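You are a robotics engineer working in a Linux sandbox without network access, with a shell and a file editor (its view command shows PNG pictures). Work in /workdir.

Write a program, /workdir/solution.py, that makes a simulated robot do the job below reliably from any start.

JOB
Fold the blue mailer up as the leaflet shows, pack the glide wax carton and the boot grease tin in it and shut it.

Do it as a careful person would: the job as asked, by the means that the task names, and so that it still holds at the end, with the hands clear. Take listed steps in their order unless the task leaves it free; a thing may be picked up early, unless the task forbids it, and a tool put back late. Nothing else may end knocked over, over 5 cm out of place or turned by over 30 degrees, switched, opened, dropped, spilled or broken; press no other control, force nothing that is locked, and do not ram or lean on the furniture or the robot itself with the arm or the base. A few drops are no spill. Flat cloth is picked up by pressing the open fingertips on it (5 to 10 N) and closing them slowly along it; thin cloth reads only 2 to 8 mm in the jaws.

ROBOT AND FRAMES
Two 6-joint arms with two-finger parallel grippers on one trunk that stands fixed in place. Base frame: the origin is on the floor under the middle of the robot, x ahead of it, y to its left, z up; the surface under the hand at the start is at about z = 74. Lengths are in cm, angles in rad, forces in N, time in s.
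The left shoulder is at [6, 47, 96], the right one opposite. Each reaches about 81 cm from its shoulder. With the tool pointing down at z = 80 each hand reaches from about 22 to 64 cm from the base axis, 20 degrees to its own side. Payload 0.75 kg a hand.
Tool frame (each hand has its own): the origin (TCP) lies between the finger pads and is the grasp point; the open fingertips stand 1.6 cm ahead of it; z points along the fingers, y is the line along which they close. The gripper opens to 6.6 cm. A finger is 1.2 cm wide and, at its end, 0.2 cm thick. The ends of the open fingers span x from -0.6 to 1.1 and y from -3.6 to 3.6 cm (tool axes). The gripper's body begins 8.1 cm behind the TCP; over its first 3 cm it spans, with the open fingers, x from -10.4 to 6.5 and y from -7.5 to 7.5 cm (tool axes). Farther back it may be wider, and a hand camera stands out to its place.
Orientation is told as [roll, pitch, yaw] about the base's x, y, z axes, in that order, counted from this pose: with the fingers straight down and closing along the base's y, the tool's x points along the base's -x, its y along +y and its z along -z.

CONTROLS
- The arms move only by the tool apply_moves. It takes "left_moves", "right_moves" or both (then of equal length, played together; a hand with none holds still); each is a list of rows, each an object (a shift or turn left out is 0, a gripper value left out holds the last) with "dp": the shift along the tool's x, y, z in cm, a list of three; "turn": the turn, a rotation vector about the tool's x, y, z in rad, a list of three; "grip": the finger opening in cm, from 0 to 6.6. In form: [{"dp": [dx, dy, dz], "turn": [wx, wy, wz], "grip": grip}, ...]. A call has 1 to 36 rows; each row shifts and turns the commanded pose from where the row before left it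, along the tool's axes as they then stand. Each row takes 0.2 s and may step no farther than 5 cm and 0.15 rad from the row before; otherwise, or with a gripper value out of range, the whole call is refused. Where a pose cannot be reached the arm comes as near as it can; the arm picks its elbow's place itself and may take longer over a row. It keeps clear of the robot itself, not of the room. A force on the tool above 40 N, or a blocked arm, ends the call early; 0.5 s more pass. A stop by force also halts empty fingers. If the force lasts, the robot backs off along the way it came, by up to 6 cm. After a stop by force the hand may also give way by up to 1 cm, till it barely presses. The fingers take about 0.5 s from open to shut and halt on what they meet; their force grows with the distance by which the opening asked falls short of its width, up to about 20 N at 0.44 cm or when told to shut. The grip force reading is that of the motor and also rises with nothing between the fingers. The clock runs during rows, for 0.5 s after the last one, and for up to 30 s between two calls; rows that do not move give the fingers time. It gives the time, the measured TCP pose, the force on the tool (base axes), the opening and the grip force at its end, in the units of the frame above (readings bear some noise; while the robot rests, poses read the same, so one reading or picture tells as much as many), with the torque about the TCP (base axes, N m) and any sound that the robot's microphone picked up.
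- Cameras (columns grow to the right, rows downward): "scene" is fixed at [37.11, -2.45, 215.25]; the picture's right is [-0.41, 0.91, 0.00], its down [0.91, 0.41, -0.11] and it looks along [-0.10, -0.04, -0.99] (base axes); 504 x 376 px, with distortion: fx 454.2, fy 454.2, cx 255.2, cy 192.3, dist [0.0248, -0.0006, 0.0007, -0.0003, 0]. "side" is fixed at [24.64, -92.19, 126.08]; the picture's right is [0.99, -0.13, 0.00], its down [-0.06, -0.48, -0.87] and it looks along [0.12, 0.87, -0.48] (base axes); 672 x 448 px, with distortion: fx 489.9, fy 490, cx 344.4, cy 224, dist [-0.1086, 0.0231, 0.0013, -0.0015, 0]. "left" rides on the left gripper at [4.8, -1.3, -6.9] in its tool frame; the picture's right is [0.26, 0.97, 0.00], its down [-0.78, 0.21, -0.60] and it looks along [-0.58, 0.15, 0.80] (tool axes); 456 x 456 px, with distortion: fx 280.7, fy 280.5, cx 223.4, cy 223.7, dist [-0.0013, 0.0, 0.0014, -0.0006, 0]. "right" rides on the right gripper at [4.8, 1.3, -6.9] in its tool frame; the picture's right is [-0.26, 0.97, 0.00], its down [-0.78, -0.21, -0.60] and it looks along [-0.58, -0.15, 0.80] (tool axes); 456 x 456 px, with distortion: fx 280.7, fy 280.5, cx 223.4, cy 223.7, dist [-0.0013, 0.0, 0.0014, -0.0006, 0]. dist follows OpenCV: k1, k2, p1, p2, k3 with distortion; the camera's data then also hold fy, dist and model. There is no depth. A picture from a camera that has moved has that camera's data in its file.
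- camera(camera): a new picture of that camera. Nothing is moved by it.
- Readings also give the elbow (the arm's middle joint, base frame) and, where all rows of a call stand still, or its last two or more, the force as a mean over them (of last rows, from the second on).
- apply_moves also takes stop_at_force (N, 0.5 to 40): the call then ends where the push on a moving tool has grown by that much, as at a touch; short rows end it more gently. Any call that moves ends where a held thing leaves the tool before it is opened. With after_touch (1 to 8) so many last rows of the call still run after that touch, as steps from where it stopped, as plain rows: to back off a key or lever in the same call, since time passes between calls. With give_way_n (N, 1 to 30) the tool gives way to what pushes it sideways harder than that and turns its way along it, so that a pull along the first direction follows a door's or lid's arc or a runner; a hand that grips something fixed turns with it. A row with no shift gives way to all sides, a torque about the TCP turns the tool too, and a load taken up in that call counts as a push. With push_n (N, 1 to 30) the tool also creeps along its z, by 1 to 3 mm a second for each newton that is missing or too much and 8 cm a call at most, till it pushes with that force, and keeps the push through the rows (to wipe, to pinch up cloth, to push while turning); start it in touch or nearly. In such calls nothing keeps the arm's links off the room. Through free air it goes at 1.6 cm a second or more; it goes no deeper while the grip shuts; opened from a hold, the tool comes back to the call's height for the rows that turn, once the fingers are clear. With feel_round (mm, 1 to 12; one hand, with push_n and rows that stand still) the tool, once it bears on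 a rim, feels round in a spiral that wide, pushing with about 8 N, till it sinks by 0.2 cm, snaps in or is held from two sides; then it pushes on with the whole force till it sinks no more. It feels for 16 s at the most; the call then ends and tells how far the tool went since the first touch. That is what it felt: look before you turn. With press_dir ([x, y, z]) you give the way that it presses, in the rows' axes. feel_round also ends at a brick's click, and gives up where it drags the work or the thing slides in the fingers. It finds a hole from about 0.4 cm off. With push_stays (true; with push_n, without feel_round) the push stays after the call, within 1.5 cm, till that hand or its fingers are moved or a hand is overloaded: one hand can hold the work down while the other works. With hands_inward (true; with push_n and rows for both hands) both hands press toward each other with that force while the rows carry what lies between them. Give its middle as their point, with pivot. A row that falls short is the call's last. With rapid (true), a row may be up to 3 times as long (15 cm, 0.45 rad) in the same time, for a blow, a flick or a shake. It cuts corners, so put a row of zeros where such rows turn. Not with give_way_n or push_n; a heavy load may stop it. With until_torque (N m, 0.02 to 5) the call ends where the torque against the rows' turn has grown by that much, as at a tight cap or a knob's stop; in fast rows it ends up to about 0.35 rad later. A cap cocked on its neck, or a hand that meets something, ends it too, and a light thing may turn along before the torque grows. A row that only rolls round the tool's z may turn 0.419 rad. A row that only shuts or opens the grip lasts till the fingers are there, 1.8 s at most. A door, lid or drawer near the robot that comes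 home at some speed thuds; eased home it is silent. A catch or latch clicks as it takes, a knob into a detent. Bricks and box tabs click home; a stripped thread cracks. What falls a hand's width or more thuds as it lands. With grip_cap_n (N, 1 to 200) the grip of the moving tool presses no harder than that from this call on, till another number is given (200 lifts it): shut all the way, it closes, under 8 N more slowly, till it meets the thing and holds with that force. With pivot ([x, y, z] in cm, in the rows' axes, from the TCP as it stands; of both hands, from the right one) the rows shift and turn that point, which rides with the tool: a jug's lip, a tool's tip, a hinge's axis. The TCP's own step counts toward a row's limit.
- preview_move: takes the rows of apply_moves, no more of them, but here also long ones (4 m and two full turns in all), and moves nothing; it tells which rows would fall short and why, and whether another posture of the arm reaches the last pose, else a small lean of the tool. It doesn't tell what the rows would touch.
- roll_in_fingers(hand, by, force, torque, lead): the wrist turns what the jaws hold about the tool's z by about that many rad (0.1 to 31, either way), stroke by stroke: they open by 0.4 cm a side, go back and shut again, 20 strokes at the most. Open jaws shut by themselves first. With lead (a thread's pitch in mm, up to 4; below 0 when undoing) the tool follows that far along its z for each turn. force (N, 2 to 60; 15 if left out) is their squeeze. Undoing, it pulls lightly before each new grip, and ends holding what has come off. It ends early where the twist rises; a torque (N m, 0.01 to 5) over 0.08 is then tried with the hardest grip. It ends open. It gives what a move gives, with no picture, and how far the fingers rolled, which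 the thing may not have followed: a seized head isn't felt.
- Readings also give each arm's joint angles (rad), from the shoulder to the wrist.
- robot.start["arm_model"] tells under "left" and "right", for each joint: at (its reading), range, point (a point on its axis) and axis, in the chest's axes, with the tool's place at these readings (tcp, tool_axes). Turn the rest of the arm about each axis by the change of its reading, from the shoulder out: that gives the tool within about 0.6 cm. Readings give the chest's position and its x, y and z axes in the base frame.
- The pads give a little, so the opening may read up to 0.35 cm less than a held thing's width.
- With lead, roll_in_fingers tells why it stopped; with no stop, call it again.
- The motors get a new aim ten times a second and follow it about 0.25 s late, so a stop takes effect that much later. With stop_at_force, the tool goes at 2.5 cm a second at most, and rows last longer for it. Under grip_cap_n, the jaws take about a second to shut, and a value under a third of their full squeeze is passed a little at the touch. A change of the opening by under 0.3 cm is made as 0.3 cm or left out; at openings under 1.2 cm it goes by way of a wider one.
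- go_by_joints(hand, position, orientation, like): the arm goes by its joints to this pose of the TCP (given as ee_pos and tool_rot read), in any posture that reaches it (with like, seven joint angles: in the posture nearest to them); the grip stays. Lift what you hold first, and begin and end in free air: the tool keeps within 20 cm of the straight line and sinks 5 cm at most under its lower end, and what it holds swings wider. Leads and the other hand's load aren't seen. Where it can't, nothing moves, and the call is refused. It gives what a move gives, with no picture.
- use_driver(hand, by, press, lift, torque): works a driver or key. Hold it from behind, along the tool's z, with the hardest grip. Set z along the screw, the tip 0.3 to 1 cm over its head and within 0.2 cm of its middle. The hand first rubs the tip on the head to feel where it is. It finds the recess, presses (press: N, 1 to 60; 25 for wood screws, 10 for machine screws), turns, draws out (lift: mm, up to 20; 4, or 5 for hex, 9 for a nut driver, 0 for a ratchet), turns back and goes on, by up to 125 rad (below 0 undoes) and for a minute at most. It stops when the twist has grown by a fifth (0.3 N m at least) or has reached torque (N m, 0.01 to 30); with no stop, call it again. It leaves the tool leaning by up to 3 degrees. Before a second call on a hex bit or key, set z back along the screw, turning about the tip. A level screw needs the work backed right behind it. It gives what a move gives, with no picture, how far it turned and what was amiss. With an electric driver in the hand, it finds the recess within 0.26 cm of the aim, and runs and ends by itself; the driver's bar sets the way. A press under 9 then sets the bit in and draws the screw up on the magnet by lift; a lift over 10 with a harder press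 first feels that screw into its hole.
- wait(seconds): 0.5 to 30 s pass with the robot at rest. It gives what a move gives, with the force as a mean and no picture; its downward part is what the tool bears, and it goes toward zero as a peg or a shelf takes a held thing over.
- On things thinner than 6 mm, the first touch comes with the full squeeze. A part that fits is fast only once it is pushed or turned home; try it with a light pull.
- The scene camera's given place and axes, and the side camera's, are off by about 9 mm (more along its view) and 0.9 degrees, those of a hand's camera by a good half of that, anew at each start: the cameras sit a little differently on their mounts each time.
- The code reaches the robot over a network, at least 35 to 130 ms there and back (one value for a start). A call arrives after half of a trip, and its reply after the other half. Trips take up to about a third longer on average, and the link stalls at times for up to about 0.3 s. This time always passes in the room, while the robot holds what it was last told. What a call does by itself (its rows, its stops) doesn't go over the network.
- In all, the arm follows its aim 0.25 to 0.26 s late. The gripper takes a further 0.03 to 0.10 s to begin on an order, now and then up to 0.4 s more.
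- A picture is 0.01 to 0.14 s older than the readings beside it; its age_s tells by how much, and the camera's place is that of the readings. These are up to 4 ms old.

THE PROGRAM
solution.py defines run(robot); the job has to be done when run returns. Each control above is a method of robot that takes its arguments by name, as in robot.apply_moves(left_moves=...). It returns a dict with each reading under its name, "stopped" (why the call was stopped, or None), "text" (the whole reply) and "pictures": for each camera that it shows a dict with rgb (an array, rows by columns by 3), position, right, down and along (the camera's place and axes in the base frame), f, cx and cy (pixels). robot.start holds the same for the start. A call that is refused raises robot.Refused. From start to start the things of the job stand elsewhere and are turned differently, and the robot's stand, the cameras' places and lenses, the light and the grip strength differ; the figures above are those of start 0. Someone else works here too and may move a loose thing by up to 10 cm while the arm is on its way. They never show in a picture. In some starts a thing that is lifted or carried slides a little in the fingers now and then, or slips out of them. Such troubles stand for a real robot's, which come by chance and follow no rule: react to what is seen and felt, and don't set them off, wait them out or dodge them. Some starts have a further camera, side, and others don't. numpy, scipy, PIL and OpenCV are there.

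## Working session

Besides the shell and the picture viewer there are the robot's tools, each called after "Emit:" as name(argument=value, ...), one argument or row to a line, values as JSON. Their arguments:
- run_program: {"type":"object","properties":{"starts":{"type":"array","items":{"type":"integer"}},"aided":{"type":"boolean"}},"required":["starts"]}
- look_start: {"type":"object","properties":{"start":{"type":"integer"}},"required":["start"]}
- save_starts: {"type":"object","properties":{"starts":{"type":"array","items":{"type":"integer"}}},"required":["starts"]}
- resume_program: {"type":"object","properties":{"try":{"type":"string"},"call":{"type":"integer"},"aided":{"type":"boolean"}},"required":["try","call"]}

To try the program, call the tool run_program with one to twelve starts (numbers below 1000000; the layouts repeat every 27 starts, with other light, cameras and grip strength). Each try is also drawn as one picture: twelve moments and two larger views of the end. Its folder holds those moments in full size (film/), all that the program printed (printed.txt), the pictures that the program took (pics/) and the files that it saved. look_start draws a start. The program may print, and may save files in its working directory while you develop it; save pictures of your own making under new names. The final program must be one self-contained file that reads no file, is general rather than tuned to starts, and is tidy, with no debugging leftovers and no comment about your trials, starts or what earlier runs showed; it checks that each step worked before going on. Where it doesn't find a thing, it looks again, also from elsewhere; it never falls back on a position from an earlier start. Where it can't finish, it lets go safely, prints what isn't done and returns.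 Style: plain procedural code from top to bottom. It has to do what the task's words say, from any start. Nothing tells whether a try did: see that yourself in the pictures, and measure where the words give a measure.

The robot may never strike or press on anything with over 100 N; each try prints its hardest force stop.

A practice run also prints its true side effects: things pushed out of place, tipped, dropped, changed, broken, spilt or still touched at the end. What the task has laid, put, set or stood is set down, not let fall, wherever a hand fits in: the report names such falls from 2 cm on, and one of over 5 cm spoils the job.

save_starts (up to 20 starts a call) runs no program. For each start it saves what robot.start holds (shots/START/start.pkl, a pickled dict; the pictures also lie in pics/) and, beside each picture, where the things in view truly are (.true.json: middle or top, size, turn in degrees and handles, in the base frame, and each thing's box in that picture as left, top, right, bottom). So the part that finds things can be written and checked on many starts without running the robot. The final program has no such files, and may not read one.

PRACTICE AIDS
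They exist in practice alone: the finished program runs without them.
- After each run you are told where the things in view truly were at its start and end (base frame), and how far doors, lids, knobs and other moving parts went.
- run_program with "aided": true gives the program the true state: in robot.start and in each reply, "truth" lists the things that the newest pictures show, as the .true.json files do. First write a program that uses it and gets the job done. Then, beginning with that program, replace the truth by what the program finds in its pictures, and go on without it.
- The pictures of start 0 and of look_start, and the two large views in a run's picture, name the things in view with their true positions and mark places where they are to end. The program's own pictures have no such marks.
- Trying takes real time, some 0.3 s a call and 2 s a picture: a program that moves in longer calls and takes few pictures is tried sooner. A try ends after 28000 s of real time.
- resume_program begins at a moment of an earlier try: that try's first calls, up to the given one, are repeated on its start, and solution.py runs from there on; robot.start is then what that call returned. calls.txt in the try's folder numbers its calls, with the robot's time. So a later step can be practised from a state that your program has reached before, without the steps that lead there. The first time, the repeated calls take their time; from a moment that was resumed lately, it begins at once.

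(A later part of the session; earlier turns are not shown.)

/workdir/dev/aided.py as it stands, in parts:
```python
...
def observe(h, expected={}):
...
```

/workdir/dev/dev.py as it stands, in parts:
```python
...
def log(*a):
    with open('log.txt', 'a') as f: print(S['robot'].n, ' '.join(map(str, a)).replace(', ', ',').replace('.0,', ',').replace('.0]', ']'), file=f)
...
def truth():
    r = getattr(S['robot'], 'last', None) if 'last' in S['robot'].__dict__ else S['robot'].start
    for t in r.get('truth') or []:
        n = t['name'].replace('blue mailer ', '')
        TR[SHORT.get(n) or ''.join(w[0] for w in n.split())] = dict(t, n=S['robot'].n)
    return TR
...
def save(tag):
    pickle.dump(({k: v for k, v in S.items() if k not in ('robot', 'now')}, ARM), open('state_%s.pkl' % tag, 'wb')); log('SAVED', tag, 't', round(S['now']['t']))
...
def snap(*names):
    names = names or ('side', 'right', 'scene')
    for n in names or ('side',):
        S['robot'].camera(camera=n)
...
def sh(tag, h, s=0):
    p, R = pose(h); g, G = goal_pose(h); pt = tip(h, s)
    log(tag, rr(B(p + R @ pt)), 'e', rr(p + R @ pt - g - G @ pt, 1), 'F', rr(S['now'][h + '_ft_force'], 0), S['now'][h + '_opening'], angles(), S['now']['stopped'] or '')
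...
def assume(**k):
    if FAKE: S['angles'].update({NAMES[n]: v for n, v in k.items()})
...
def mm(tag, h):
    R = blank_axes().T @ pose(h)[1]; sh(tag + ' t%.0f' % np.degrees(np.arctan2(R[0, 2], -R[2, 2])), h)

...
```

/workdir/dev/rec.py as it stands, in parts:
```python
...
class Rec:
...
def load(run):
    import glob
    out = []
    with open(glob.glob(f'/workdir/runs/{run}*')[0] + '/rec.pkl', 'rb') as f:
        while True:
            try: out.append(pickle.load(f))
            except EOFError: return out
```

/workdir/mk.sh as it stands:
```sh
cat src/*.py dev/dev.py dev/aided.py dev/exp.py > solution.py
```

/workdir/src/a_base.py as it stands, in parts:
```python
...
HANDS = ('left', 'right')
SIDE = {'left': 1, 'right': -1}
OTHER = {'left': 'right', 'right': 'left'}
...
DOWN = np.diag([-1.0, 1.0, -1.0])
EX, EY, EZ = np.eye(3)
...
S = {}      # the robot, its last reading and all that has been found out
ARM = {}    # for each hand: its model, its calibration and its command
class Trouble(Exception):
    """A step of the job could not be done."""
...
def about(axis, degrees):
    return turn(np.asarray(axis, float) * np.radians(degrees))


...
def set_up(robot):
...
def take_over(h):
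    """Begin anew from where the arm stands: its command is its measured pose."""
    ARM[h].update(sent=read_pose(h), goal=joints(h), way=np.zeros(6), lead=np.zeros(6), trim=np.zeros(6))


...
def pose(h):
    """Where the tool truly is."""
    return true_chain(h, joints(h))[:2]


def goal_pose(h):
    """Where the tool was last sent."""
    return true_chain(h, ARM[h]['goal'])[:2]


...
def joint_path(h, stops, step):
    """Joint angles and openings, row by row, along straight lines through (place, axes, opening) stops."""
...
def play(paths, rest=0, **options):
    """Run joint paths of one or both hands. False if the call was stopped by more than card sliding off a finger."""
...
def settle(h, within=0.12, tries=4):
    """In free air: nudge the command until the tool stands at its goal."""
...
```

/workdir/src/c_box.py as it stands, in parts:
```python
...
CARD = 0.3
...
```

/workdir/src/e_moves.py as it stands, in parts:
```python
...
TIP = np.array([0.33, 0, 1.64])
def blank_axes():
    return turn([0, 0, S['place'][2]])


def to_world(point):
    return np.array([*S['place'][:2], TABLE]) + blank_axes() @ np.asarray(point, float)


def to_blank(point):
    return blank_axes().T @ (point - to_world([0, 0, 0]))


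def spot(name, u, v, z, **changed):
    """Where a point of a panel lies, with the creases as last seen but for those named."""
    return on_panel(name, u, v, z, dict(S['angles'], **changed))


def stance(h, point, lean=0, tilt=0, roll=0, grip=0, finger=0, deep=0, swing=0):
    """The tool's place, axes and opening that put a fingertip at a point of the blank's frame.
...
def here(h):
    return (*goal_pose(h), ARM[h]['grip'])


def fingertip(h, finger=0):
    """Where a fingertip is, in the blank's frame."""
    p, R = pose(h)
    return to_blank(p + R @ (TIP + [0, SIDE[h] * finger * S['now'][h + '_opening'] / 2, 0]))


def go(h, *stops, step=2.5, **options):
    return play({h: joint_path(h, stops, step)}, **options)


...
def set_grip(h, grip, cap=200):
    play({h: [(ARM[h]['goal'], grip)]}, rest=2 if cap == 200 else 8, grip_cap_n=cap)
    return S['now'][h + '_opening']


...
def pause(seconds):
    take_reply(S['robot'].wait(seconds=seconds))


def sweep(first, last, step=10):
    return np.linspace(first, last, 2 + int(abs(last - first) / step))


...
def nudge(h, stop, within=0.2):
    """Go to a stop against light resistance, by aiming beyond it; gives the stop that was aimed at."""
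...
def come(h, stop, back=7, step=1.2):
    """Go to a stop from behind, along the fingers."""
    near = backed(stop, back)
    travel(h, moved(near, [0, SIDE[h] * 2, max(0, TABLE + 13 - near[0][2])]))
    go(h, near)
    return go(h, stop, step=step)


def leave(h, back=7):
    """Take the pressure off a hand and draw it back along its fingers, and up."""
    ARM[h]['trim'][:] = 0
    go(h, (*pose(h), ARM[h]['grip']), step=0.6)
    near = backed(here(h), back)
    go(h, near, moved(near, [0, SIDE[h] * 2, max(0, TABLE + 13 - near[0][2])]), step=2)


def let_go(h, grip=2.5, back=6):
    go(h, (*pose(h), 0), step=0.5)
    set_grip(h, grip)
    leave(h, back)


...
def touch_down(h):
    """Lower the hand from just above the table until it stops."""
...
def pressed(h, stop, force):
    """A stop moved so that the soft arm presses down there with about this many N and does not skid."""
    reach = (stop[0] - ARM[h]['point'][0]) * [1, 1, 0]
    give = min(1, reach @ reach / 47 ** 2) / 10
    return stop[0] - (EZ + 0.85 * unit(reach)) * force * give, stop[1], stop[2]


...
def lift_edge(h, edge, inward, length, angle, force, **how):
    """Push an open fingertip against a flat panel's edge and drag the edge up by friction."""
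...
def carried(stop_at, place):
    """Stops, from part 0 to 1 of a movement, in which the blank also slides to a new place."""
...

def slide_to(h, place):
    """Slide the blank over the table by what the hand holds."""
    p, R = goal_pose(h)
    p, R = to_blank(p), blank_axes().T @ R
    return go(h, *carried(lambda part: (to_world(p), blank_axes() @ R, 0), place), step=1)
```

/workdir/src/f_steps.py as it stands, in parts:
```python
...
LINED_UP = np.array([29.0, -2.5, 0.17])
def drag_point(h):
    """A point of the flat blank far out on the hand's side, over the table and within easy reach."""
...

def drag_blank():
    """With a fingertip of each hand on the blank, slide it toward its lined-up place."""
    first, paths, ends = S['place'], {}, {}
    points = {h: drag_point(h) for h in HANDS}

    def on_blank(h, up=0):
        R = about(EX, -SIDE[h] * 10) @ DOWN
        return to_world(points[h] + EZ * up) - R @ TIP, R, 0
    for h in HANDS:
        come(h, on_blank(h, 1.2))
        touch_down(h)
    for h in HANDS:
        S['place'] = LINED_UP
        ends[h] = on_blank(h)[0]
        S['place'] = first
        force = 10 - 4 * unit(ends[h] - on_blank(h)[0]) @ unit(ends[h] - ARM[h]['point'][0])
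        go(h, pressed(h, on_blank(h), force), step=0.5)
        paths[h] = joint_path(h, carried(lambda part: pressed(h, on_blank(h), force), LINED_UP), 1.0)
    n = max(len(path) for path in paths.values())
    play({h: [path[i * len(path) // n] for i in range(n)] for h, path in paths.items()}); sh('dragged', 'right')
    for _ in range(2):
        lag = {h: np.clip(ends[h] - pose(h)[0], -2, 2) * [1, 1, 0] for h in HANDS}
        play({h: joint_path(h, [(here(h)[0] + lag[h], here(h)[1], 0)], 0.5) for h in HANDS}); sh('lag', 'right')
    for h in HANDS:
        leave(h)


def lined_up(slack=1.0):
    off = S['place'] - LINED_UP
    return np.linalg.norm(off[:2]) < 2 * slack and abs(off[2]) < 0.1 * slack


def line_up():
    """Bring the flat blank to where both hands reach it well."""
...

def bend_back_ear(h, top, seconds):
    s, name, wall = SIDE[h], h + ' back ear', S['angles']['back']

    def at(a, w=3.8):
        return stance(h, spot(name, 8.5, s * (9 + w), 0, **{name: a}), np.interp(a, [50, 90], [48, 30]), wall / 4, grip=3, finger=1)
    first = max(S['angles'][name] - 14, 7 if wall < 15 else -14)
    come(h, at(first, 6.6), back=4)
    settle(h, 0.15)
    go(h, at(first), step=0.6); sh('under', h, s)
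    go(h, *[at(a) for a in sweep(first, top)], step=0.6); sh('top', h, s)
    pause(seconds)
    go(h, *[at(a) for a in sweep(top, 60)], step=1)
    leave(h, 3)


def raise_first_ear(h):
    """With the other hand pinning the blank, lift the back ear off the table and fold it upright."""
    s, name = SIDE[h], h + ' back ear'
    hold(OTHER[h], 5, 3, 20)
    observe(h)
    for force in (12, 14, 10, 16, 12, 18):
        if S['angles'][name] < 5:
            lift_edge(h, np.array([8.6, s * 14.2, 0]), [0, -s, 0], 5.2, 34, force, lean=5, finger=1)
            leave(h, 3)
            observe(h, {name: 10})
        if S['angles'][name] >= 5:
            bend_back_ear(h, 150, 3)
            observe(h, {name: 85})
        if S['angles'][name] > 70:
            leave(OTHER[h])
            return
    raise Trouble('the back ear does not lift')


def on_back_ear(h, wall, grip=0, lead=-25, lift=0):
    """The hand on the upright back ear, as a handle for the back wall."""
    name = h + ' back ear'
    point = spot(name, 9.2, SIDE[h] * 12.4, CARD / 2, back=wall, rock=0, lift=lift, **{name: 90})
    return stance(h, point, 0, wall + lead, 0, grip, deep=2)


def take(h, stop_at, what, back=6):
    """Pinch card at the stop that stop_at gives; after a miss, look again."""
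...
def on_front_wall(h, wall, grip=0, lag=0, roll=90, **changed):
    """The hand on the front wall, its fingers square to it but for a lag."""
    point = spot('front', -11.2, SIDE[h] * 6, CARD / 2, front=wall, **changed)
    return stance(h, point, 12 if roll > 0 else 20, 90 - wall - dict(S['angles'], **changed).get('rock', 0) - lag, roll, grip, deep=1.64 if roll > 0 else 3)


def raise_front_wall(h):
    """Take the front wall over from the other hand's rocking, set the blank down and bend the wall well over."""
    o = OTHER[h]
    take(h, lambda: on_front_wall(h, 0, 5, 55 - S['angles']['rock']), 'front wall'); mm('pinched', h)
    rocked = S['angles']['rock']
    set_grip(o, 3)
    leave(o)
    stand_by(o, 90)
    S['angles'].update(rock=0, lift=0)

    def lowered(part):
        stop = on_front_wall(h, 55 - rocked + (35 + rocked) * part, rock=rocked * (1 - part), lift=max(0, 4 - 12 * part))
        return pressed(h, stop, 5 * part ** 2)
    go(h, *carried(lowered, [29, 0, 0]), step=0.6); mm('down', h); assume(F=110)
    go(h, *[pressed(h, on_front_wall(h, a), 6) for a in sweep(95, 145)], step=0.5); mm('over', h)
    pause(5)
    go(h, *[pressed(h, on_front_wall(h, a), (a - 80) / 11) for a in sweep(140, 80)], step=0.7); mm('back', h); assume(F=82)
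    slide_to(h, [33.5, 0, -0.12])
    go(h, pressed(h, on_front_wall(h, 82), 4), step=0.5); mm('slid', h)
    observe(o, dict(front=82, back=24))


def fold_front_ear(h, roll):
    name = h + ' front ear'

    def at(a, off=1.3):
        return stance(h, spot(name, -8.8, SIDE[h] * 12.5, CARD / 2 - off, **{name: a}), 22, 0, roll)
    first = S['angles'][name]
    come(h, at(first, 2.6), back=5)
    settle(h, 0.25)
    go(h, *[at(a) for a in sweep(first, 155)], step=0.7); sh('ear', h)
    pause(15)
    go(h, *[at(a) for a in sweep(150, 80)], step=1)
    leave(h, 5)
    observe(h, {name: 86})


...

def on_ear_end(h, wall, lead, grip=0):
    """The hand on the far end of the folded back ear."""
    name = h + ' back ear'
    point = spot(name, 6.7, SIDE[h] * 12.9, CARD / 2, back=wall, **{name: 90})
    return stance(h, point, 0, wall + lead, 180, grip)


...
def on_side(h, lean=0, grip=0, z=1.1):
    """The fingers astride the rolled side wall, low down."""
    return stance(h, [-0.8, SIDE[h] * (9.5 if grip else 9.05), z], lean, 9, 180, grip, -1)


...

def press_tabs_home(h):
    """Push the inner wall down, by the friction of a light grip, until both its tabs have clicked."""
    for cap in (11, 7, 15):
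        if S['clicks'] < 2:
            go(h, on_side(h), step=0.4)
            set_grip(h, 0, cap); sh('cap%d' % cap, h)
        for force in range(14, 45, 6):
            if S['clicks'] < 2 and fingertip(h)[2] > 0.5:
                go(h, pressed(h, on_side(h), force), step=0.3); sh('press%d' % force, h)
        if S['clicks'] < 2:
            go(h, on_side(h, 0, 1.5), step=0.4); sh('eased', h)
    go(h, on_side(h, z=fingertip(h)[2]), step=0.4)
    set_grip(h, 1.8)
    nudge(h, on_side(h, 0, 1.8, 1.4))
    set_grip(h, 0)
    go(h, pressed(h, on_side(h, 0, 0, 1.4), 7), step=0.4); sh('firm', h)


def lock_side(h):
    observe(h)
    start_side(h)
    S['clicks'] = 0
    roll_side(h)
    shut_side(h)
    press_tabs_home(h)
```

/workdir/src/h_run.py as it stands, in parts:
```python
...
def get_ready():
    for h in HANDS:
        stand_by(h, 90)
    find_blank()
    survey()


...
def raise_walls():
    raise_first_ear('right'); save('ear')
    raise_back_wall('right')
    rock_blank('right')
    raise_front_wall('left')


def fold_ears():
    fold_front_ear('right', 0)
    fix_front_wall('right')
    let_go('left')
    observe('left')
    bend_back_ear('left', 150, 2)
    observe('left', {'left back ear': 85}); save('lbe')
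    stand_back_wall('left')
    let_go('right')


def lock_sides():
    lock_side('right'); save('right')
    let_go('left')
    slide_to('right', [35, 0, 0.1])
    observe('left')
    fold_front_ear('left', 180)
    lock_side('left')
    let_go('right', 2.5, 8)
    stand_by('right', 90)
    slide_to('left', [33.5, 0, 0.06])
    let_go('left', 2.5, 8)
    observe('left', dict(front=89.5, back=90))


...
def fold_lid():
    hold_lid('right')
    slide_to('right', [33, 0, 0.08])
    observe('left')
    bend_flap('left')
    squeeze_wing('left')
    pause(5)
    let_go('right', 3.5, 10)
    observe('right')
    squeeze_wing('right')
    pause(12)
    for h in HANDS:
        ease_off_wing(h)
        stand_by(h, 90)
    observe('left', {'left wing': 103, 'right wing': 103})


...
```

```bash
cd /workdir; cat > dev/lg.sh <<'E'
# lg.sh run_start from-regex to-regex keep-regex
grep -v near runs/$1/log.txt | sed -n "/$2/,/$3/p" | grep -E "${4:-.}" | sed -E 's/ [a-zA-Z]+=-?[0-2]\??( |$)/ /g; s/ [a-zA-Z]+=-?[0-2]\??( |$)/ /g; s/ [a-zA-Z]+=[0-9-]+\?//g; s/the force on the tool passed its limit//; s/\(the readings.*//' | cut -c1-${W:-150}
E
echo 2; sh dev/lg.sh 050_start2 "== clear" "ear" "drag|lag|obs|ease" | tail -9; echo 15; sh dev/lg.sh 050_start15 "== clear" "XX" "drag|obs|ease|STOP" | head -18; echo 25; sh dev/lg.sh 050_start25 "upright" "right" | head -34 | sed -E 's/ (lbe|lfe|F|B)=[0-9]+//g'
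```

```text
2
125 obs r M[34.1,10.9],38 
142 dragged [-3.54,-20.19,0.14] e [0.8,0.8,0.5] F [6,6,-4] 0.0 M[34,-0.2],27  
143 lag [-4.03,-20.45,0.15] e [0.7,0.8,0.5] F [5,5,-4] 0.0 M[33.7,-0.6],28  
144 lag [-4.05,-20.55,0.14] e [0.6,0.7,0.5] F [-4,-2,-3] 0.0 M[33.2,-0.8],29  
153 obs r M[33.2,-0.8],29 
171 dragged [0.4,-20.22,0.48] e [0.8,0.8,1] F [7,4,-4] 0.0 M[30.1,-2.4],16  
172 lag [0.02,-20.43,0.43] e [0.8,0.8,0.9] F [6,5,-3] 0.0 M[29.9,-2.5],16  
173 lag [0.02,-20.43,0.43] e [0.7,0.8,0.9] F [5,4,-3] 0.0 M[29.9,-2.5],16  
182 obs r M[29.9,-2.5],16 
15
127 obs r M[23.9,-11.8],3 
144 dragged [4.14,-20.71,0.17] e [0.4,0.1,0.3] F [-7,-5,3] 0.0 M[24.2,-6],-2  
155 obs r M[24.2,-6],-2 
172 dragged [4.47,-20.6,0.49] e [0.8,0.2,0.6] F [-6,-3,3] 0.0 M[24.3,-4.4],-3  
183 obs r M[24.4,-4.4],-3 
200 dragged [4.57,-20.39,0.58] e [0.8,0.5,0.7] F [-7,-4,3] 0.0 M[24.4,-3.8],-4  
211 obs r M[24.4,-3.8],-4 
228 dragged [4.66,-20.3,0.6] e [0.9,0.6,0.8] F [-7,-4,3] 0.0 M[24.3,-3.3],-4  
239 obs r M[24.3,-3.2],-4 
252 obs r M[24.4,-3.5],-4 
262 ease [9.05,-13.96,0.6] e [0.5,0.8,0.6] F [10,-1,-8] 6.6 M[24.3,-3.3],-4 rbe=6 
271 obs r M[24.3,-3.3],-4 
280 ease [7.28,-12.25,1.24] e [-1.2,2.6,0.9] F [5,8,-7] 6.6 M[24.3,-3.3],-4  
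289 obs r M[24.3,-3.3],-4 
299 ease [9.33,-14.19,0.76] e [0.7,0.6,0.8] F [9,-1,-8] 6.6 M[24.3,-3.2],-4 rbe=8 
308 obs r M[24.3,-3.2],-4 
317 ease [7.07,-12.16,1.31] e [-1.4,2.7,1.1] F [4,6,-6] 6.6 M[24.3,-3.2],-4  
326 obs r M[24.3,-3.2],-4 
25
422 upright [-0.22,-10.58,10.88] e [0.2,-0,0.1] F [-5,-6,3] 6.55 M[34.8,-0.7],-6 lwt=1 rbe=89 rfe=88 riw=4 row=81 rwt=4 
423 face [-0.36,-3.92,7.27] e [0.5,-0.1,0.1] F [-4,-7,5] 6.55 M[34.7,-0.6],-6 lwt=1 rbe=90 rfe=93 riw=20 row=90 rwt=65 
424 face [-0.6,-4.01,4.83] e [0.2,0.1,0.3] F [2,2,5] 6.59 M[34.7,-0.6],-6 lwt=1 rbe=90 rfe=93 riw=40 row=90 rwt=75 
425 close [-0.62,-9.22,1.5] e [0.2,0.2,0.2] F [-4,-5,4] 3.43 M[34.7,-0.4],-7 lwt=1 rbe=89 rfe=89 riw=79 row=88 rwt=74 
428 low [-0.83,-9.49,1.04] e [0.1,0.1,0.1] F [6,10,-2] 3.16 M[34.7,-0.4],-7 lwt=1 rbe=89 rfe=89 riw=90 row=89 rwt=73 
429 in [-1.1,-9.52,0.86] e [-0.2,0.2,-0.1] F [6,13,-1] 0.94 M[34.5,-0.9],-6,t1 low=1 rbe=90 rfe=90 riw=111 row=90 rwt=69 
432 cap11 [-0.87,-9,1.05] e [-0,0.1,-0] F [-6,-7,2] 0.86 M[34.6,-0.9],-6,t2 low=2 rbe=90 rfe=90 riw=111 row=90 rwt=69 
433 press14 [-1,-9.34,0.41] e [0.5,0.7,0.7] F [4,8,11] 0.9 M[34.4,-1.1],-5 lwt=1 rbe=90 rfe=90 riw=111 row=90 rwt=69 
434 eased [-0.86,-8.91,0.89] e [-0,-0.2,-0.2] F [-6,-10,3] 1.52 M[34.6,-1],-5,t1 low=1 rbe=90 rfe=90 riw=107 row=90 rwt=67 
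436 cap7 [-0.88,-9.06,0.92] e [-0,-0,-0.2] F [6,10,-7] 0.86 M[34.6,-0.9],-6,t1 low=1 rbe=90 rfe=90 riw=112 row=90 rwt=68 
437 press14 [-1.01,-9.26,0.5] e [0.5,0.8,0.8] F [5,9,10] 0.86 M[34.5,-1],-6 lwt=1 rbe=90 rfe=90 riw=112 row=90 rwt=68 
438 press20 [-0.96,-9.19,0.54] e [0.8,1.2,1.4] F [4,8,17] 0.86 M[34.5,-1],-6 lwt=1 rbe=90 rfe=90 riw=111 row=90 rwt=69 
439 press26 [-0.92,-9.26,0.43] e [1.1,1.6,1.9] F [7,10,19] 0.9 M[34.5,-1],-6 lwt=1 rbe=90 rfe=90 riw=110 row=90 rwt=70 
440 eased [-0.66,-8.65,1.64] e [0.2,0.1,0.5] F [-7,-10,-1] 1.56 M[34.8,-0.8],-5,t2 low=2 rbe=90 rfe=90 riw=107 row=90 rwt=67 
442 cap15 [-0.86,-8.93,1.36] e [-0,0.1,0.3] F [-0,-1,-5] 0.86 M[34.7,-0.8],-6,t1 low=1 rbe=90 rfe=90 riw=112 row=90 rwt=68 
443 press14 [-0.88,-9.18,0.92] e [0.6,0.8,1.2] F [2,4,16] 0.86 M[34.5,-1],-6 lwt=1 rbe=90 rfe=90 riw=112 row=90 rwt=68 
444 press20 [-0.85,-9.19,0.71] e [0.9,1.2,1.6] F [4,7,20] 0.86 M[34.5,-1],-6 lwt=1 rbe=90 rfe=90 riw=111 row=90 rwt=69 
445 press26 [-0.87,-9.19,0.53] e [1.2,1.6,2] F [6,10,20] 0.86 M[34.5,-1],-6 lwt=1 rbe=90 rfe=90 riw=110 row=90 rwt=70 
446 press32 [-0.87,-9.19,0.35] e [1.5,2,2.4] F [9,13,25] 0.9 M[34.5,-1],-6 lwt=1 rbe=90 rfe=90 riw=108 row=90 rwt=72 
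447 eased [-0.58,-8.63,1.92] e [0.3,0.1,0.8] F [-6,-10,2] 1.52 M[34.7,-0.8],-6,t2 low=2 rbe=90 rfe=90 riw=108 row=90 rwt=70 
454 firm [-0.94,-8.93,1.36] e [0.2,0.6,0.6] F [7,12,-1] 0.82 M[34.6,-0.8],-6 lwt=1 rbe=90 rfe=90 riw=114 row=90 rwt=66 
454 SAVED right t 811
506 upright [-0.2,10.34,11.13] e [0.3,-0.2,0.3] F [-5,6,4] 6.59 M[34.9,-0.8],4 liw=3 low=85 lwt=4 rbe=90 rfe=90 riw=110 row=90 rwt=
507 face [-0.35,3.65,7.65] e [0.5,-0.1,0.5] F [-5,8,5] 6.59 M[34.9,-0.9],4 liw=12 low=91 lwt=69 rbe=90 rfe=90 riw=110 row=90 rwt=70
508 face [-0.38,3.83,5.22] e [0.5,-0.2,0.7] F [2,-1,5] 6.59 M[34.9,-0.9],4 liw=25 low=91 lwt=81 rbe=90 rfe=90 riw=110 row=90 r
511 close [-0.06,9.51,1.99] e [0.8,0.1,0.6] F [2,1,3] 3.31 M[34.9,-1],4 liw=70 low=90 lwt=80 rbe=90 rfe=90 riw=110 row=90 rwt=
516 low [-0.68,9.59,1.07] e [1,0.3,0.6] F [2,2,3] 3.28 M[34.8,-1],5 liw=79 low=90 lwt=79 rbe=90 rfe=90 riw=110 row=90 rwt=70 
518 in [-1.04,9.51,1.03] e [0.6,0.2,0.6] F [-3,6,3] 1.01 M[34.7,-1.1],5 liw=110 low=90 lwt=69 rbe=90 rfe=90 riw=110 row=90 rwt
521 cap11 [-0.64,8.97,1.4] e [0.2,-0.1,0.3] F [2,-2,-8] 0.86 M[34.9,-1.1],4,t1 liw=111 low=90 lwt=69 rbe=90 rfe=90 riw=110 row
522 press14 [-0.93,9.08,1.02] e [0.6,-0.9,1.3] F [5,-10,6] 0.86 M[34.7,-1],4 liw=111 low=90 lwt=69 rbe=90 rfe=90 riw=111 row=9
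523 press20 [-0.98,9.07,0.85] e [0.8,-1.4,1.8] F [6,-10,13] 0.9 M[34.7,-1],4 liw=110 low=90 lwt=70 rbe=90 rfe=90 riw=111 row=9
524 press26 [-0.98,9.03,0.67] e [1.1,-1.8,2.2] F [6,-9,14] 0.9 M[34.7,-1],4 liw=109 low=90 lwt=71 rbe=90 rfe=90 riw=111 row=90
525 press32 [-1.18,9.33,0.28] e [1.2,-2,2.4] F [2,-4,18] 0.94 M[34.5,-0.8],4 liw=109 low=90 lwt=72 rbe=90 rfe=90 riw=111 row=9
526 eased [-0.36,8.54,2.4] e [0.5,-0.2,1.3] F [-6,13,0] 1.6 M[34.9,-1],4,t4 liw=109 low=90 lwt=70 rbe=90 rfe=90 riw=110 row=90
```

```bash
cd /workdir && cat > dev/sides.py <<'E'
import sys,re,glob
for run in sys.argv[1:]:
  for d in sorted(glob.glob('/workdir/runs/%s*'%run)):
    out=[]; side='l'
    for l in open(d+'/log.txt'):
        w=l.split()
        if len(w)<2: continue
        if w[1]=='upright': side='r' if side=='l' else 'l'; out.append('\n  '+side)
        if 'click' in l: out.append('CLICK'*l.count('click'))
        if re.match(r'upright|face|crease|close|low$|in$|cap|press\d|firm',w[1]):
            g=lambda k:(re.search(r' %s%s=(-?\d+)'%(side,k),l) or [0,'0'])[1]
            out.append('%s %s/%s'%(w[1][:7].replace('press','p'),g('wt'),g('iw')))
    print(d[14:],*out[:70])
E
python3 dev/sides.py 049_start24 050_start0 050_start10 050_start18 | cut -c1-330; sh dev/lg.sh 050_start0 "SAVED right" "pack" | sed -E 's/ (rbe|rfe|F|B|row|riw|rwt)=[0-9]+//g' | head -12 | cut -c1-130
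```

```text
049_start24 
  r upright 3/3 face 73/12 face 84/29 close 89/63 low 91/67 in 71/109 cap11 71/109 p14 74/107 p20 78/102 CLICKCLICK p26 80/100 firm 81/99 
  l upright 3/3 face 75/11 face 98/14 close 98/52 low 98/61 in 72/108 cap11 72/108 p14 76/105 p20 80/100 CLICKCLICK p26 80/100 firm 82/99
050_start0 
  r upright 4/3 face 72/16 face 83/34 close 92/60 low 93/67 in 74/106 cap11 74/107 p14 77/104 CLICKCLICK p20 80/100 firm 81/100 
  l upright 40/0 face 40/0 face 40/0 close 40/0 low 40/0 in 40/0 cap11 40/0 p14 40/0 cap7 40/0 p14 40/0 cap15 40/0 p14 40/0 firm 40/0
050_start10 
  r upright 3/3 face 70/12 face 81/29 close 83/68 low 87/75 in 74/106 cap11 74/106 p14 75/105 p20 76/104 p26 77/103 p32 79/101 cap7 79/102 p14 80/100 CLICKCLICK p20 80/100 firm 80/100 
  l upright 4/3 face 72/12 face 98/12 close 98/53 low 98/61 CLICKCLICK CLICKCLICK in 82/98 firm 83/97
050_start18 
  r upright 3/3 face 70/14 face 83/30 close 91/59 low 93/69 in 72/109 cap11 72/108 p14 73/107 p20 75/105 p26 77/103 cap7 78/102 p14 79/101 p20 80/101 CLICKCLICK p26 80/100 firm 81/99 
  l upright 3/3 face 76/12 face 100/15 close 99/52 low 99/61 in 82/99 firm 83/97
436 SAVED right t 783
445 obs l M[35.4,0.4],5,t1 lbe=78
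451 ear [-2.03,7.32,3.08] e [1,1,-0.3] F [-8,20,6] 0.0 M[37.3,-1.5],5,t1 lbe=78 lfe=90 
459 obs l M[35.5,0.1],5,t1 lbe=78 lfe=53
463 obs l M[35.5,0.1],5,t1 lbe=78 lfe=53
464 rolled [-0.82,-8.82,1.73] e [0.1,0.3,0.6] F [7,10,-8] 0.84 M[35.6,0.3],6,t8 
467 under [-2.99,19.27,1.57] e [0.5,-0.6,0.6] F [-3,3,6] 5.5 M[35.6,0.2],6,t8 lbe=78 lfe=53 
470 pinched [-3.03,17.89,6.55] e [0.5,-0.2,0.5] F [1,-1,5] 0.19 M[35.5,-0.3],6,t7 lbe=78 lfe=53 liw=5 low=6 lwt=17 row
471 up [-1.19,12.31,10.21] e [2,2.9,-0.5] F [-7,28,-3] 0.38 M[37,-1.8],5,t10 lbe=78 lfe=56 low=16 lwt=75 
481 obs l M[35,-0.3],5,t2 lbe=78
488 upright [-0.08,10.52,11.16] e [0.4,-0,0.3] F [-6,6,1] 6.55 M[34.9,-0.2],6,t2 lbe=78 lfe=53 low=6 lwt=40 
489 face [-0.49,3.81,7.45] e [0.3,0,0.3] F [-4,6,3] 6.55 M[34.9,-0.2],6,t2 lbe=78 lfe=53 low=6 lwt=40 
```

```bash
cd /workdir && grep -v near runs/050_start0/log.txt | grep -E "^(436|445|451|459) " | cut -c1-190; grep -E "^(422|454) " runs/050_start25/log.txt | grep -o " F=[0-9]*"; for s in 0 10 18 25; do grep -h -E " over | slid " runs/050_start$s/log.txt | grep -o " F=[0-9]*" | tr '\n' ' '; grep -E "obs" runs/050_start$s/log.txt | grep -o " F=[0-9]*" | head -5 | tr '\n' ' '; echo; done; cat > dev/ob.py <<'E'
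import pickle,glob
def obs(run):
    out=[]
    with open(glob.glob('/workdir/runs/%s*'%run)[0]+'/obs.pkl','rb') as f:
        while True:
            try: out.append(pickle.load(f))
            except EOFError: return out
E
python3 - <<'E'
import sys; sys.path.insert(0,'dev')
from ob import obs; import cv2, numpy as np
O=[o for o in obs('050_start0') if o['n'] in (445,459)]
cv2.imwrite('v/a.png',np.hstack([o['views'][0]['rgb'][::-1,::-1,::-1] for o in O]))
E
```

```text
436 firm [-0.96,-9.07,1.36] e [0.2,0.5,0.6] F [6,11,-5] 0.84 M[35.1,0],-9,t1 B=88 F=88 lbe=92 lfe=-1 llw=1? lwt=1 rbe=90 rfe=90 riw=100 row=90 rwt=81 
436 SAVED right t 783
445 obs l M[35.4,0.4],5,t1 B=88 F=88 lbe=78 lfe=-1? llw=1 lwt=1? rbe=90 rfe=90 riw=100 row=90 rwt=81
451 ear [-2.03,7.32,3.08] e [1,1,-0.3] F [-8,20,6] 0.0 M[37.3,-1.5],5,t1 B=88 F=89 lbe=78 lfe=90 llw=1? lwt=1 rbe=90 rfe=90 riw=100 row=90 rwt=81 
459 obs l M[35.5,0.1],5,t1 B=88 F=90 lbe=78 lfe=53 llw=1 lwt=1? rbe=90 rfe=90 riw=100 row=90 rwt=81
 F=80
 F=82
 F=139  F=81  F=82  F=82  F=82  F=82  F=82 
 F=139  F=81  F=81  F=82  F=82  F=82  F=82 
 F=140  F=80  F=80  F=80  F=82  F=82  F=83 
 F=139  F=80  F=80  F=80  F=82  F=82  F=82 
```

View /workdir/v/a.png

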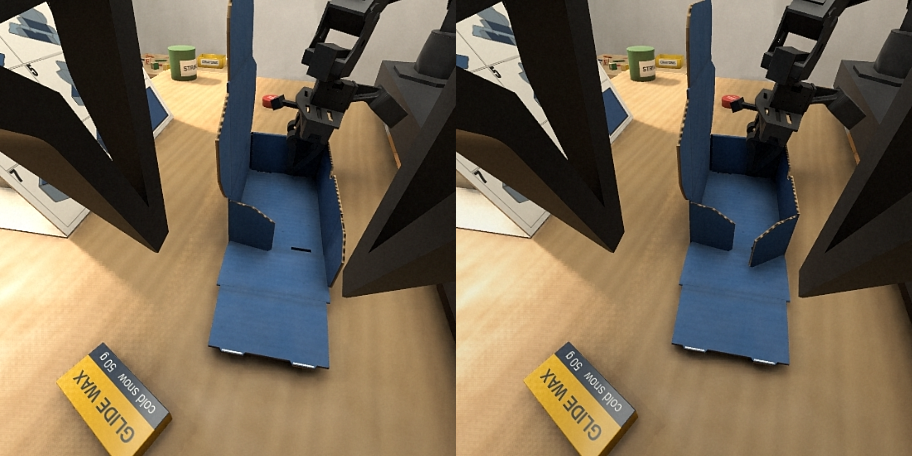

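```bash
cd /workdir && python3 - <<'E'
def sub(p,a,b):
    s=open(p).read(); assert a in s,(p,a); open(p,'w').write(s.replace(a,b))
def swap(p,start,end,new):
    s=open(p).read(); a=s.index(start); b=s.index(end,a) if end else len(s); open(p,'w').write(s[:a]+new+s[b:])
F='src/f_steps.py'
swap(F,'def drag_blank','def lined_up','''def drag_blank():
    """With a fingertip of each hand on the blank, slide it toward its lined-up place."""
    first, paths = S['place'], {}
    points = {h: drag_point(h) for h in HANDS}

    def on_blank(h, up=0):
        R = about(EX, -SIDE[h] * 10) @ DOWN
        return to_world(points[h] + EZ * up) - R @ TIP, R, 0
    for h in HANDS:
        come(h, on_blank(h, 1.2))
        touch_down(h)
    for h in HANDS:
        S['place'] = first
        paths[h] = [(ARM[h]['goal'], 0)] * 5 + joint_path(h, carried(lambda part: on_blank(h, goal_pose(h)[0][2] - on_blank(h)[0][2]), LINED_UP), 0.9)
    n = min(36, max(len(path) for path in paths.values()))
    play({h: [path[(i + 1) * len(path) // n - 1] for i in range(n)] for h, path in paths.items()}, push_n=9); sh('dragged', 'right'); sh('dragged', 'left')
    for _ in range(2):
        lag = {h: np.clip(1.2 * (on_blank(h)[0] - pose(h)[0]), -2.5, 2.5) * [1, 1, 0] for h in HANDS}
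        play({h: joint_path(h, [(here(h)[0] + lag[h], here(h)[1], 0)], 0.4) for h in HANDS}, push_n=9); sh('lag', 'right'); sh('lag', 'left')
    for h in HANDS:
        take_over(h)
        leave(h)


''')
swap(F,'def bend_back_ear','def raise_first_ear','''def bend_back_ear(h, top):
    s, name, wall = SIDE[h], h + ' back ear', S['angles']['back']

    def at(a, w=3.8):
        return stance(h, spot(name, 8.5, s * (9 + w), 0, **{name: a}), np.interp(a, [50, 90], [48, 30]), wall / 4, grip=3, finger=1)
    first = max(S['angles'][name] - 14, 7 if wall < 15 else -14)
    come(h, at(first, 6.6), back=4)
    settle(h, 0.15)
    go(h, at(first), step=0.6); sh('under', h, s)
    go(h, *[at(a, np.interp(a, [60, 110], [3.8, 4.2])) for a in sweep(first, top)], step=0.6); sh('top', h, s)
    pause(9)
    go(h, *[at(a) for a in sweep(top, 60)], step=1)
    leave(h, 3)
    observe(h, {name: 86})


def fold_ear(h, name, bend):
    """Bend an ear well past square, and again if it springs back too far."""
    for top in (153, 162, 170):
        bend(top)
        if S['angles'][h + ' ' + name] > 81:
            return
    raise Trouble('the %s %s does not stay folded' % (h, name))


''')
sub(F,'''        if S['angles'][name] < 5:
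            lift_edge(h, np.array([8.6, s * 14.2, 0]), [0, -s, 0], 5.2, 34, force, lean=5, finger=1)
            leave(h, 3)
            observe(h, {name: 10})
        if S['angles'][name] >= 5:
            bend_back_ear(h, 150, 3)
            observe(h, {name: 85})
        if S['angles'][name] > 70:
            leave(OTHER[h])
            return
''','''        lift_edge(h, np.array([8.6, s * 14.2, 0]), [0, -s, 0], 5.2, 34, force, lean=5, finger=1)
        leave(h, 3)
        observe(h, {name: 10})
        if S['angles'][name] >= 5:
            fold_ear(h, 'back ear', lambda top: bend_back_ear(h, top))
            return leave(OTHER[h])
''')
sub(F,"def on_back_ear(h, wall, grip=0, lead=-25, lift=0):","def on_back_ear(h, wall, grip=0, lead=-12, lift=0):")
sub(F,'''    go(h, *[pressed(h, on_front_wall(h, a), 6) for a in sweep(95, 145)], step=0.5); mm('over', h)
    pause(5)
    go(h, *[pressed(h, on_front_wall(h, a), (a - 80) / 11) for a in sweep(140, 80)], step=0.7); mm('back', h); assume(F=82)
    slide_to(h, [33.5, 0, -0.12])
    go(h, pressed(h, on_front_wall(h, 82), 4), step=0.5); mm('slid', h)
    observe(o, dict(front=82, back=24))
''','''    go(h, *[pressed(h, on_front_wall(h, a), 6) for a in sweep(95, 138)], step=0.5); mm('over', h)

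    def pushed_over(a):
        stop = stance(h, spot('front', -9.56, SIDE[h] * 6, 0, front=a), 12, -48, 90, 0.3 + (a - 138) / 16, -1)
        return pressed(h, stop, 6)
    go(h, *[pushed_over(a) for a in sweep(142, 160, 4)], step=0.3); mm('over', h)
    pause(6)
    go(h, *[pushed_over(a) for a in sweep(156, 140, 4)], pressed(h, on_front_wall(h, 138), 6), step=0.4)
    set_grip(h, 0); mm('over', h)
    go(h, *[pressed(h, on_front_wall(h, a), (a - 80) / 11) for a in sweep(135, 87)], step=0.7); mm('back', h); assume(F=87)
    slide_to(h, [33.5, 0, -0.12], 8); mm('slid', h)
    observe(o, dict(front=87, back=24))
''')
swap(F,'def fold_front_ear','def on_ear_end','''def bend_front_ear(h, roll, top):
    name = h + ' front ear'

    def at(a, off=1.3):
        return stance(h, spot(name, -8.8, SIDE[h] * 13.1, CARD / 2 - off, **{name: a}), 22, 0, roll)
    first = S['angles'][name]
    come(h, at(first, 2.6), back=5)
    settle(h, 0.25)
    go(h, *[at(a) for a in sweep(first, top)], step=0.7); sh('ear', h)
    pause(13)
    go(h, *[at(a) for a in sweep(top - 5, 80)], step=1)
    leave(h, 5)
    observe(h, {name: 88})


def fix_front_wall(h):
    take(h, lambda: on_front_wall(h, S['angles']['front'], 3, roll=-90), 'front wall', 5)
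    go(h, pressed(h, on_front_wall(h, 87, roll=-90), 9), step=0.5)


''')
swap(F,'def press_tabs_home','def lock_side','''def press_tabs_home(h):
    """Push the inner wall down, by the friction of a light grip, until both its tabs have clicked."""
    for cap, z in ((11, 1.2), (8, 1.6), (15, 1.8), (20, 2.0), (12, 2.0)):
        if S['clicks'] < 2:
            set_grip(h, 1.3)
            nudge(h, on_side(h, 0, 1.3, z), 0.3)
            set_grip(h, 0, cap); sh('cap%d' % cap, h)
        for force in range(16, 28 + int(1.3 * cap), 7):
            if S['clicks'] < 2 and fingertip(h)[2] > 0.5:
                go(h, pressed(h, on_side(h, z=fingertip(h)[2]), force), step=0.4); sh('press%d' % force, h)
        go(h, on_side(h, z=fingertip(h)[2]), step=0.4)
    if S['clicks'] < 2:
        raise Trouble("the %s inner wall's tabs do not click home" % h)
    set_grip(h, 1.8)
    nudge(h, on_side(h, 0, 1.8, 1.6))
    set_grip(h, 0); sh('firm', h)


''')
swap('src/e_moves.py','def slide_to',None,'''def slide_to(h, place, force=0):
    """Slide the mailer over the table by what the hand holds, and then press it down there."""
    p, R = to_blank(pose(h)[0]), blank_axes().T @ goal_pose(h)[1]
    go(h, *carried(lambda part: pressed(h, (to_world(p), blank_axes() @ R, 0), min(force, 3)), place), step=1)
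    if force:
        go(h, pressed(h, (to_world(p), blank_axes() @ R, 0), force), step=0.5)
''')
H='src/h_run.py'
sub(H,"    fold_front_ear('right', 0)\n","    fold_ear('right', 'front ear', lambda top: bend_front_ear('right', 0, top))\n")
sub(H,"""    bend_back_ear('left', 150, 2)
    observe('left', {'left back ear': 85}); save('lbe')
""","""    fold_ear('left', 'back ear', lambda top: bend_back_ear('left', top)); save('lbe')
""")
sub(H,"    fold_front_ear('left', 180)\n","    fold_ear('left', 'front ear', lambda top: bend_front_ear('left', 180, top))\n")
sub(H,"slide_to('right', [35, 0, 0.1])","slide_to('right', [35, 0, 0.1], 13)")
sub(H,"slide_to('left', [33.5, 0, 0.06])","slide_to('left', [33, 0, 0.06])")
sub(H,"slide_to('right', [33, 0, 0.08])","slide_to('right', [32.5, 0, 0.08])")
E
./mk.sh; python3 dev/fake.py start 13 2>&1 | cut -c1-110 | sed -n '/SAVED clear_table/,$p' | grep -E "=-|==|TROUBLE|Error|ok" | tr '\n' '|'; cp dev/exp.py dev/exp_full.py; cat > dev/exp.py <<'E'
def run(robot):
    set_up(Rec(robot)); truth()
    try:
        get_ready(); observe('right'); line_up(); raise_walls(); fold_ear('right', 'front ear', lambda top: bend_front_ear('right', 0, top)); fix_front_wall('right'); let_go('left'); observe('left')
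    except Trouble as e: log('TROUBLE', e); print('TROUBLE', e); snap('side', 'scene')
E
grep -n "push_n" -r old/*.py | head -3
```

```text
95 == raise_walls|180   near lrail/left back ear=-1.5 lrail/back=-1.4 lrail/lid=-0.8|182   near lrail/left back ear=-1.4 lrail/back=-1.3 lrail/lid=-0.6|190 == fold_ears|266 == lock_sides|377 == pack_things|382   near ld405/left wing=-0.1 ld405/plate=0.5|409 == fold_lid|434   near lrail/left wing=-0.6 lcam/left wing=0.6|448   near rrail/right wing=-0.6 rcam/right wing=0.6|463 == shut_mailer|467   near lrail/flap=-0.2|468   near lrail/flap=-0.1 lrail/plate=0.5|dry run ok|
```

```bash
cd /workdir; ls; wc -l src/*.py dev/*.py; cat dev/exp.py; echo ------; cat dev/exp_full.py
```

```text
dev
mk.sh
old
pics
runs
shots
solution.py
src
start0
v
   213 src/a_base.py
   176 src/b_cal.py
    47 src/c_box.py
   209 src/e_moves.py
    28 src/e_survey.py
   117 src/e_things.py
   338 src/f_steps.py
    76 src/g_lid.py
    78 src/h_run.py
    42 dev/aided.py
    13 dev/c1.py
    12 dev/c2.py
    16 dev/cam.py
    36 dev/clear.py
   104 dev/dev.py
     7 dev/env.py
     5 dev/exp.py
     4 dev/exp_full.py
    35 dev/exp_survey.py
    44 dev/fake.py
    52 dev/fing.py
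    70 dev/flat.py
    39 dev/he.py
     9 dev/hist.py
    13 dev/kfit.py
    25 dev/kfit2.py
    33 dev/kin.py
    21 dev/lay.py
    72 dev/lib0.py
    16 dev/mont.py
     7 dev/ob.py
    15 dev/ov.py
    40 dev/reach.py
    21 dev/rec.py
    37 dev/rect.py
    22 dev/resurvey.py
    16 dev/sag2.py
    30 dev/sagfit.py
    21 dev/shape.py
    13 dev/sides.py
    12 dev/tips.py
  2184 total
def run(robot):
    set_up(Rec(robot)); truth()
    try:
        get_ready(); observe('right'); line_up(); raise_walls(); fold_ear('right', 'front ear', lambda top: bend_front_ear('right', 0, top)); fix_front_wall('right'); let_go('left'); observe('left')
    except Trouble as e: log('TROUBLE', e); print('TROUBLE', e); snap('side', 'scene')
------
def run(robot):
    set_up(Rec(robot)); truth()
    try: steps(0, int(os.environ.get("LAST", 99)))
    except Trouble as e: log('TROUBLE', e); print('TROUBLE', e); snap('side', 'scene')
```

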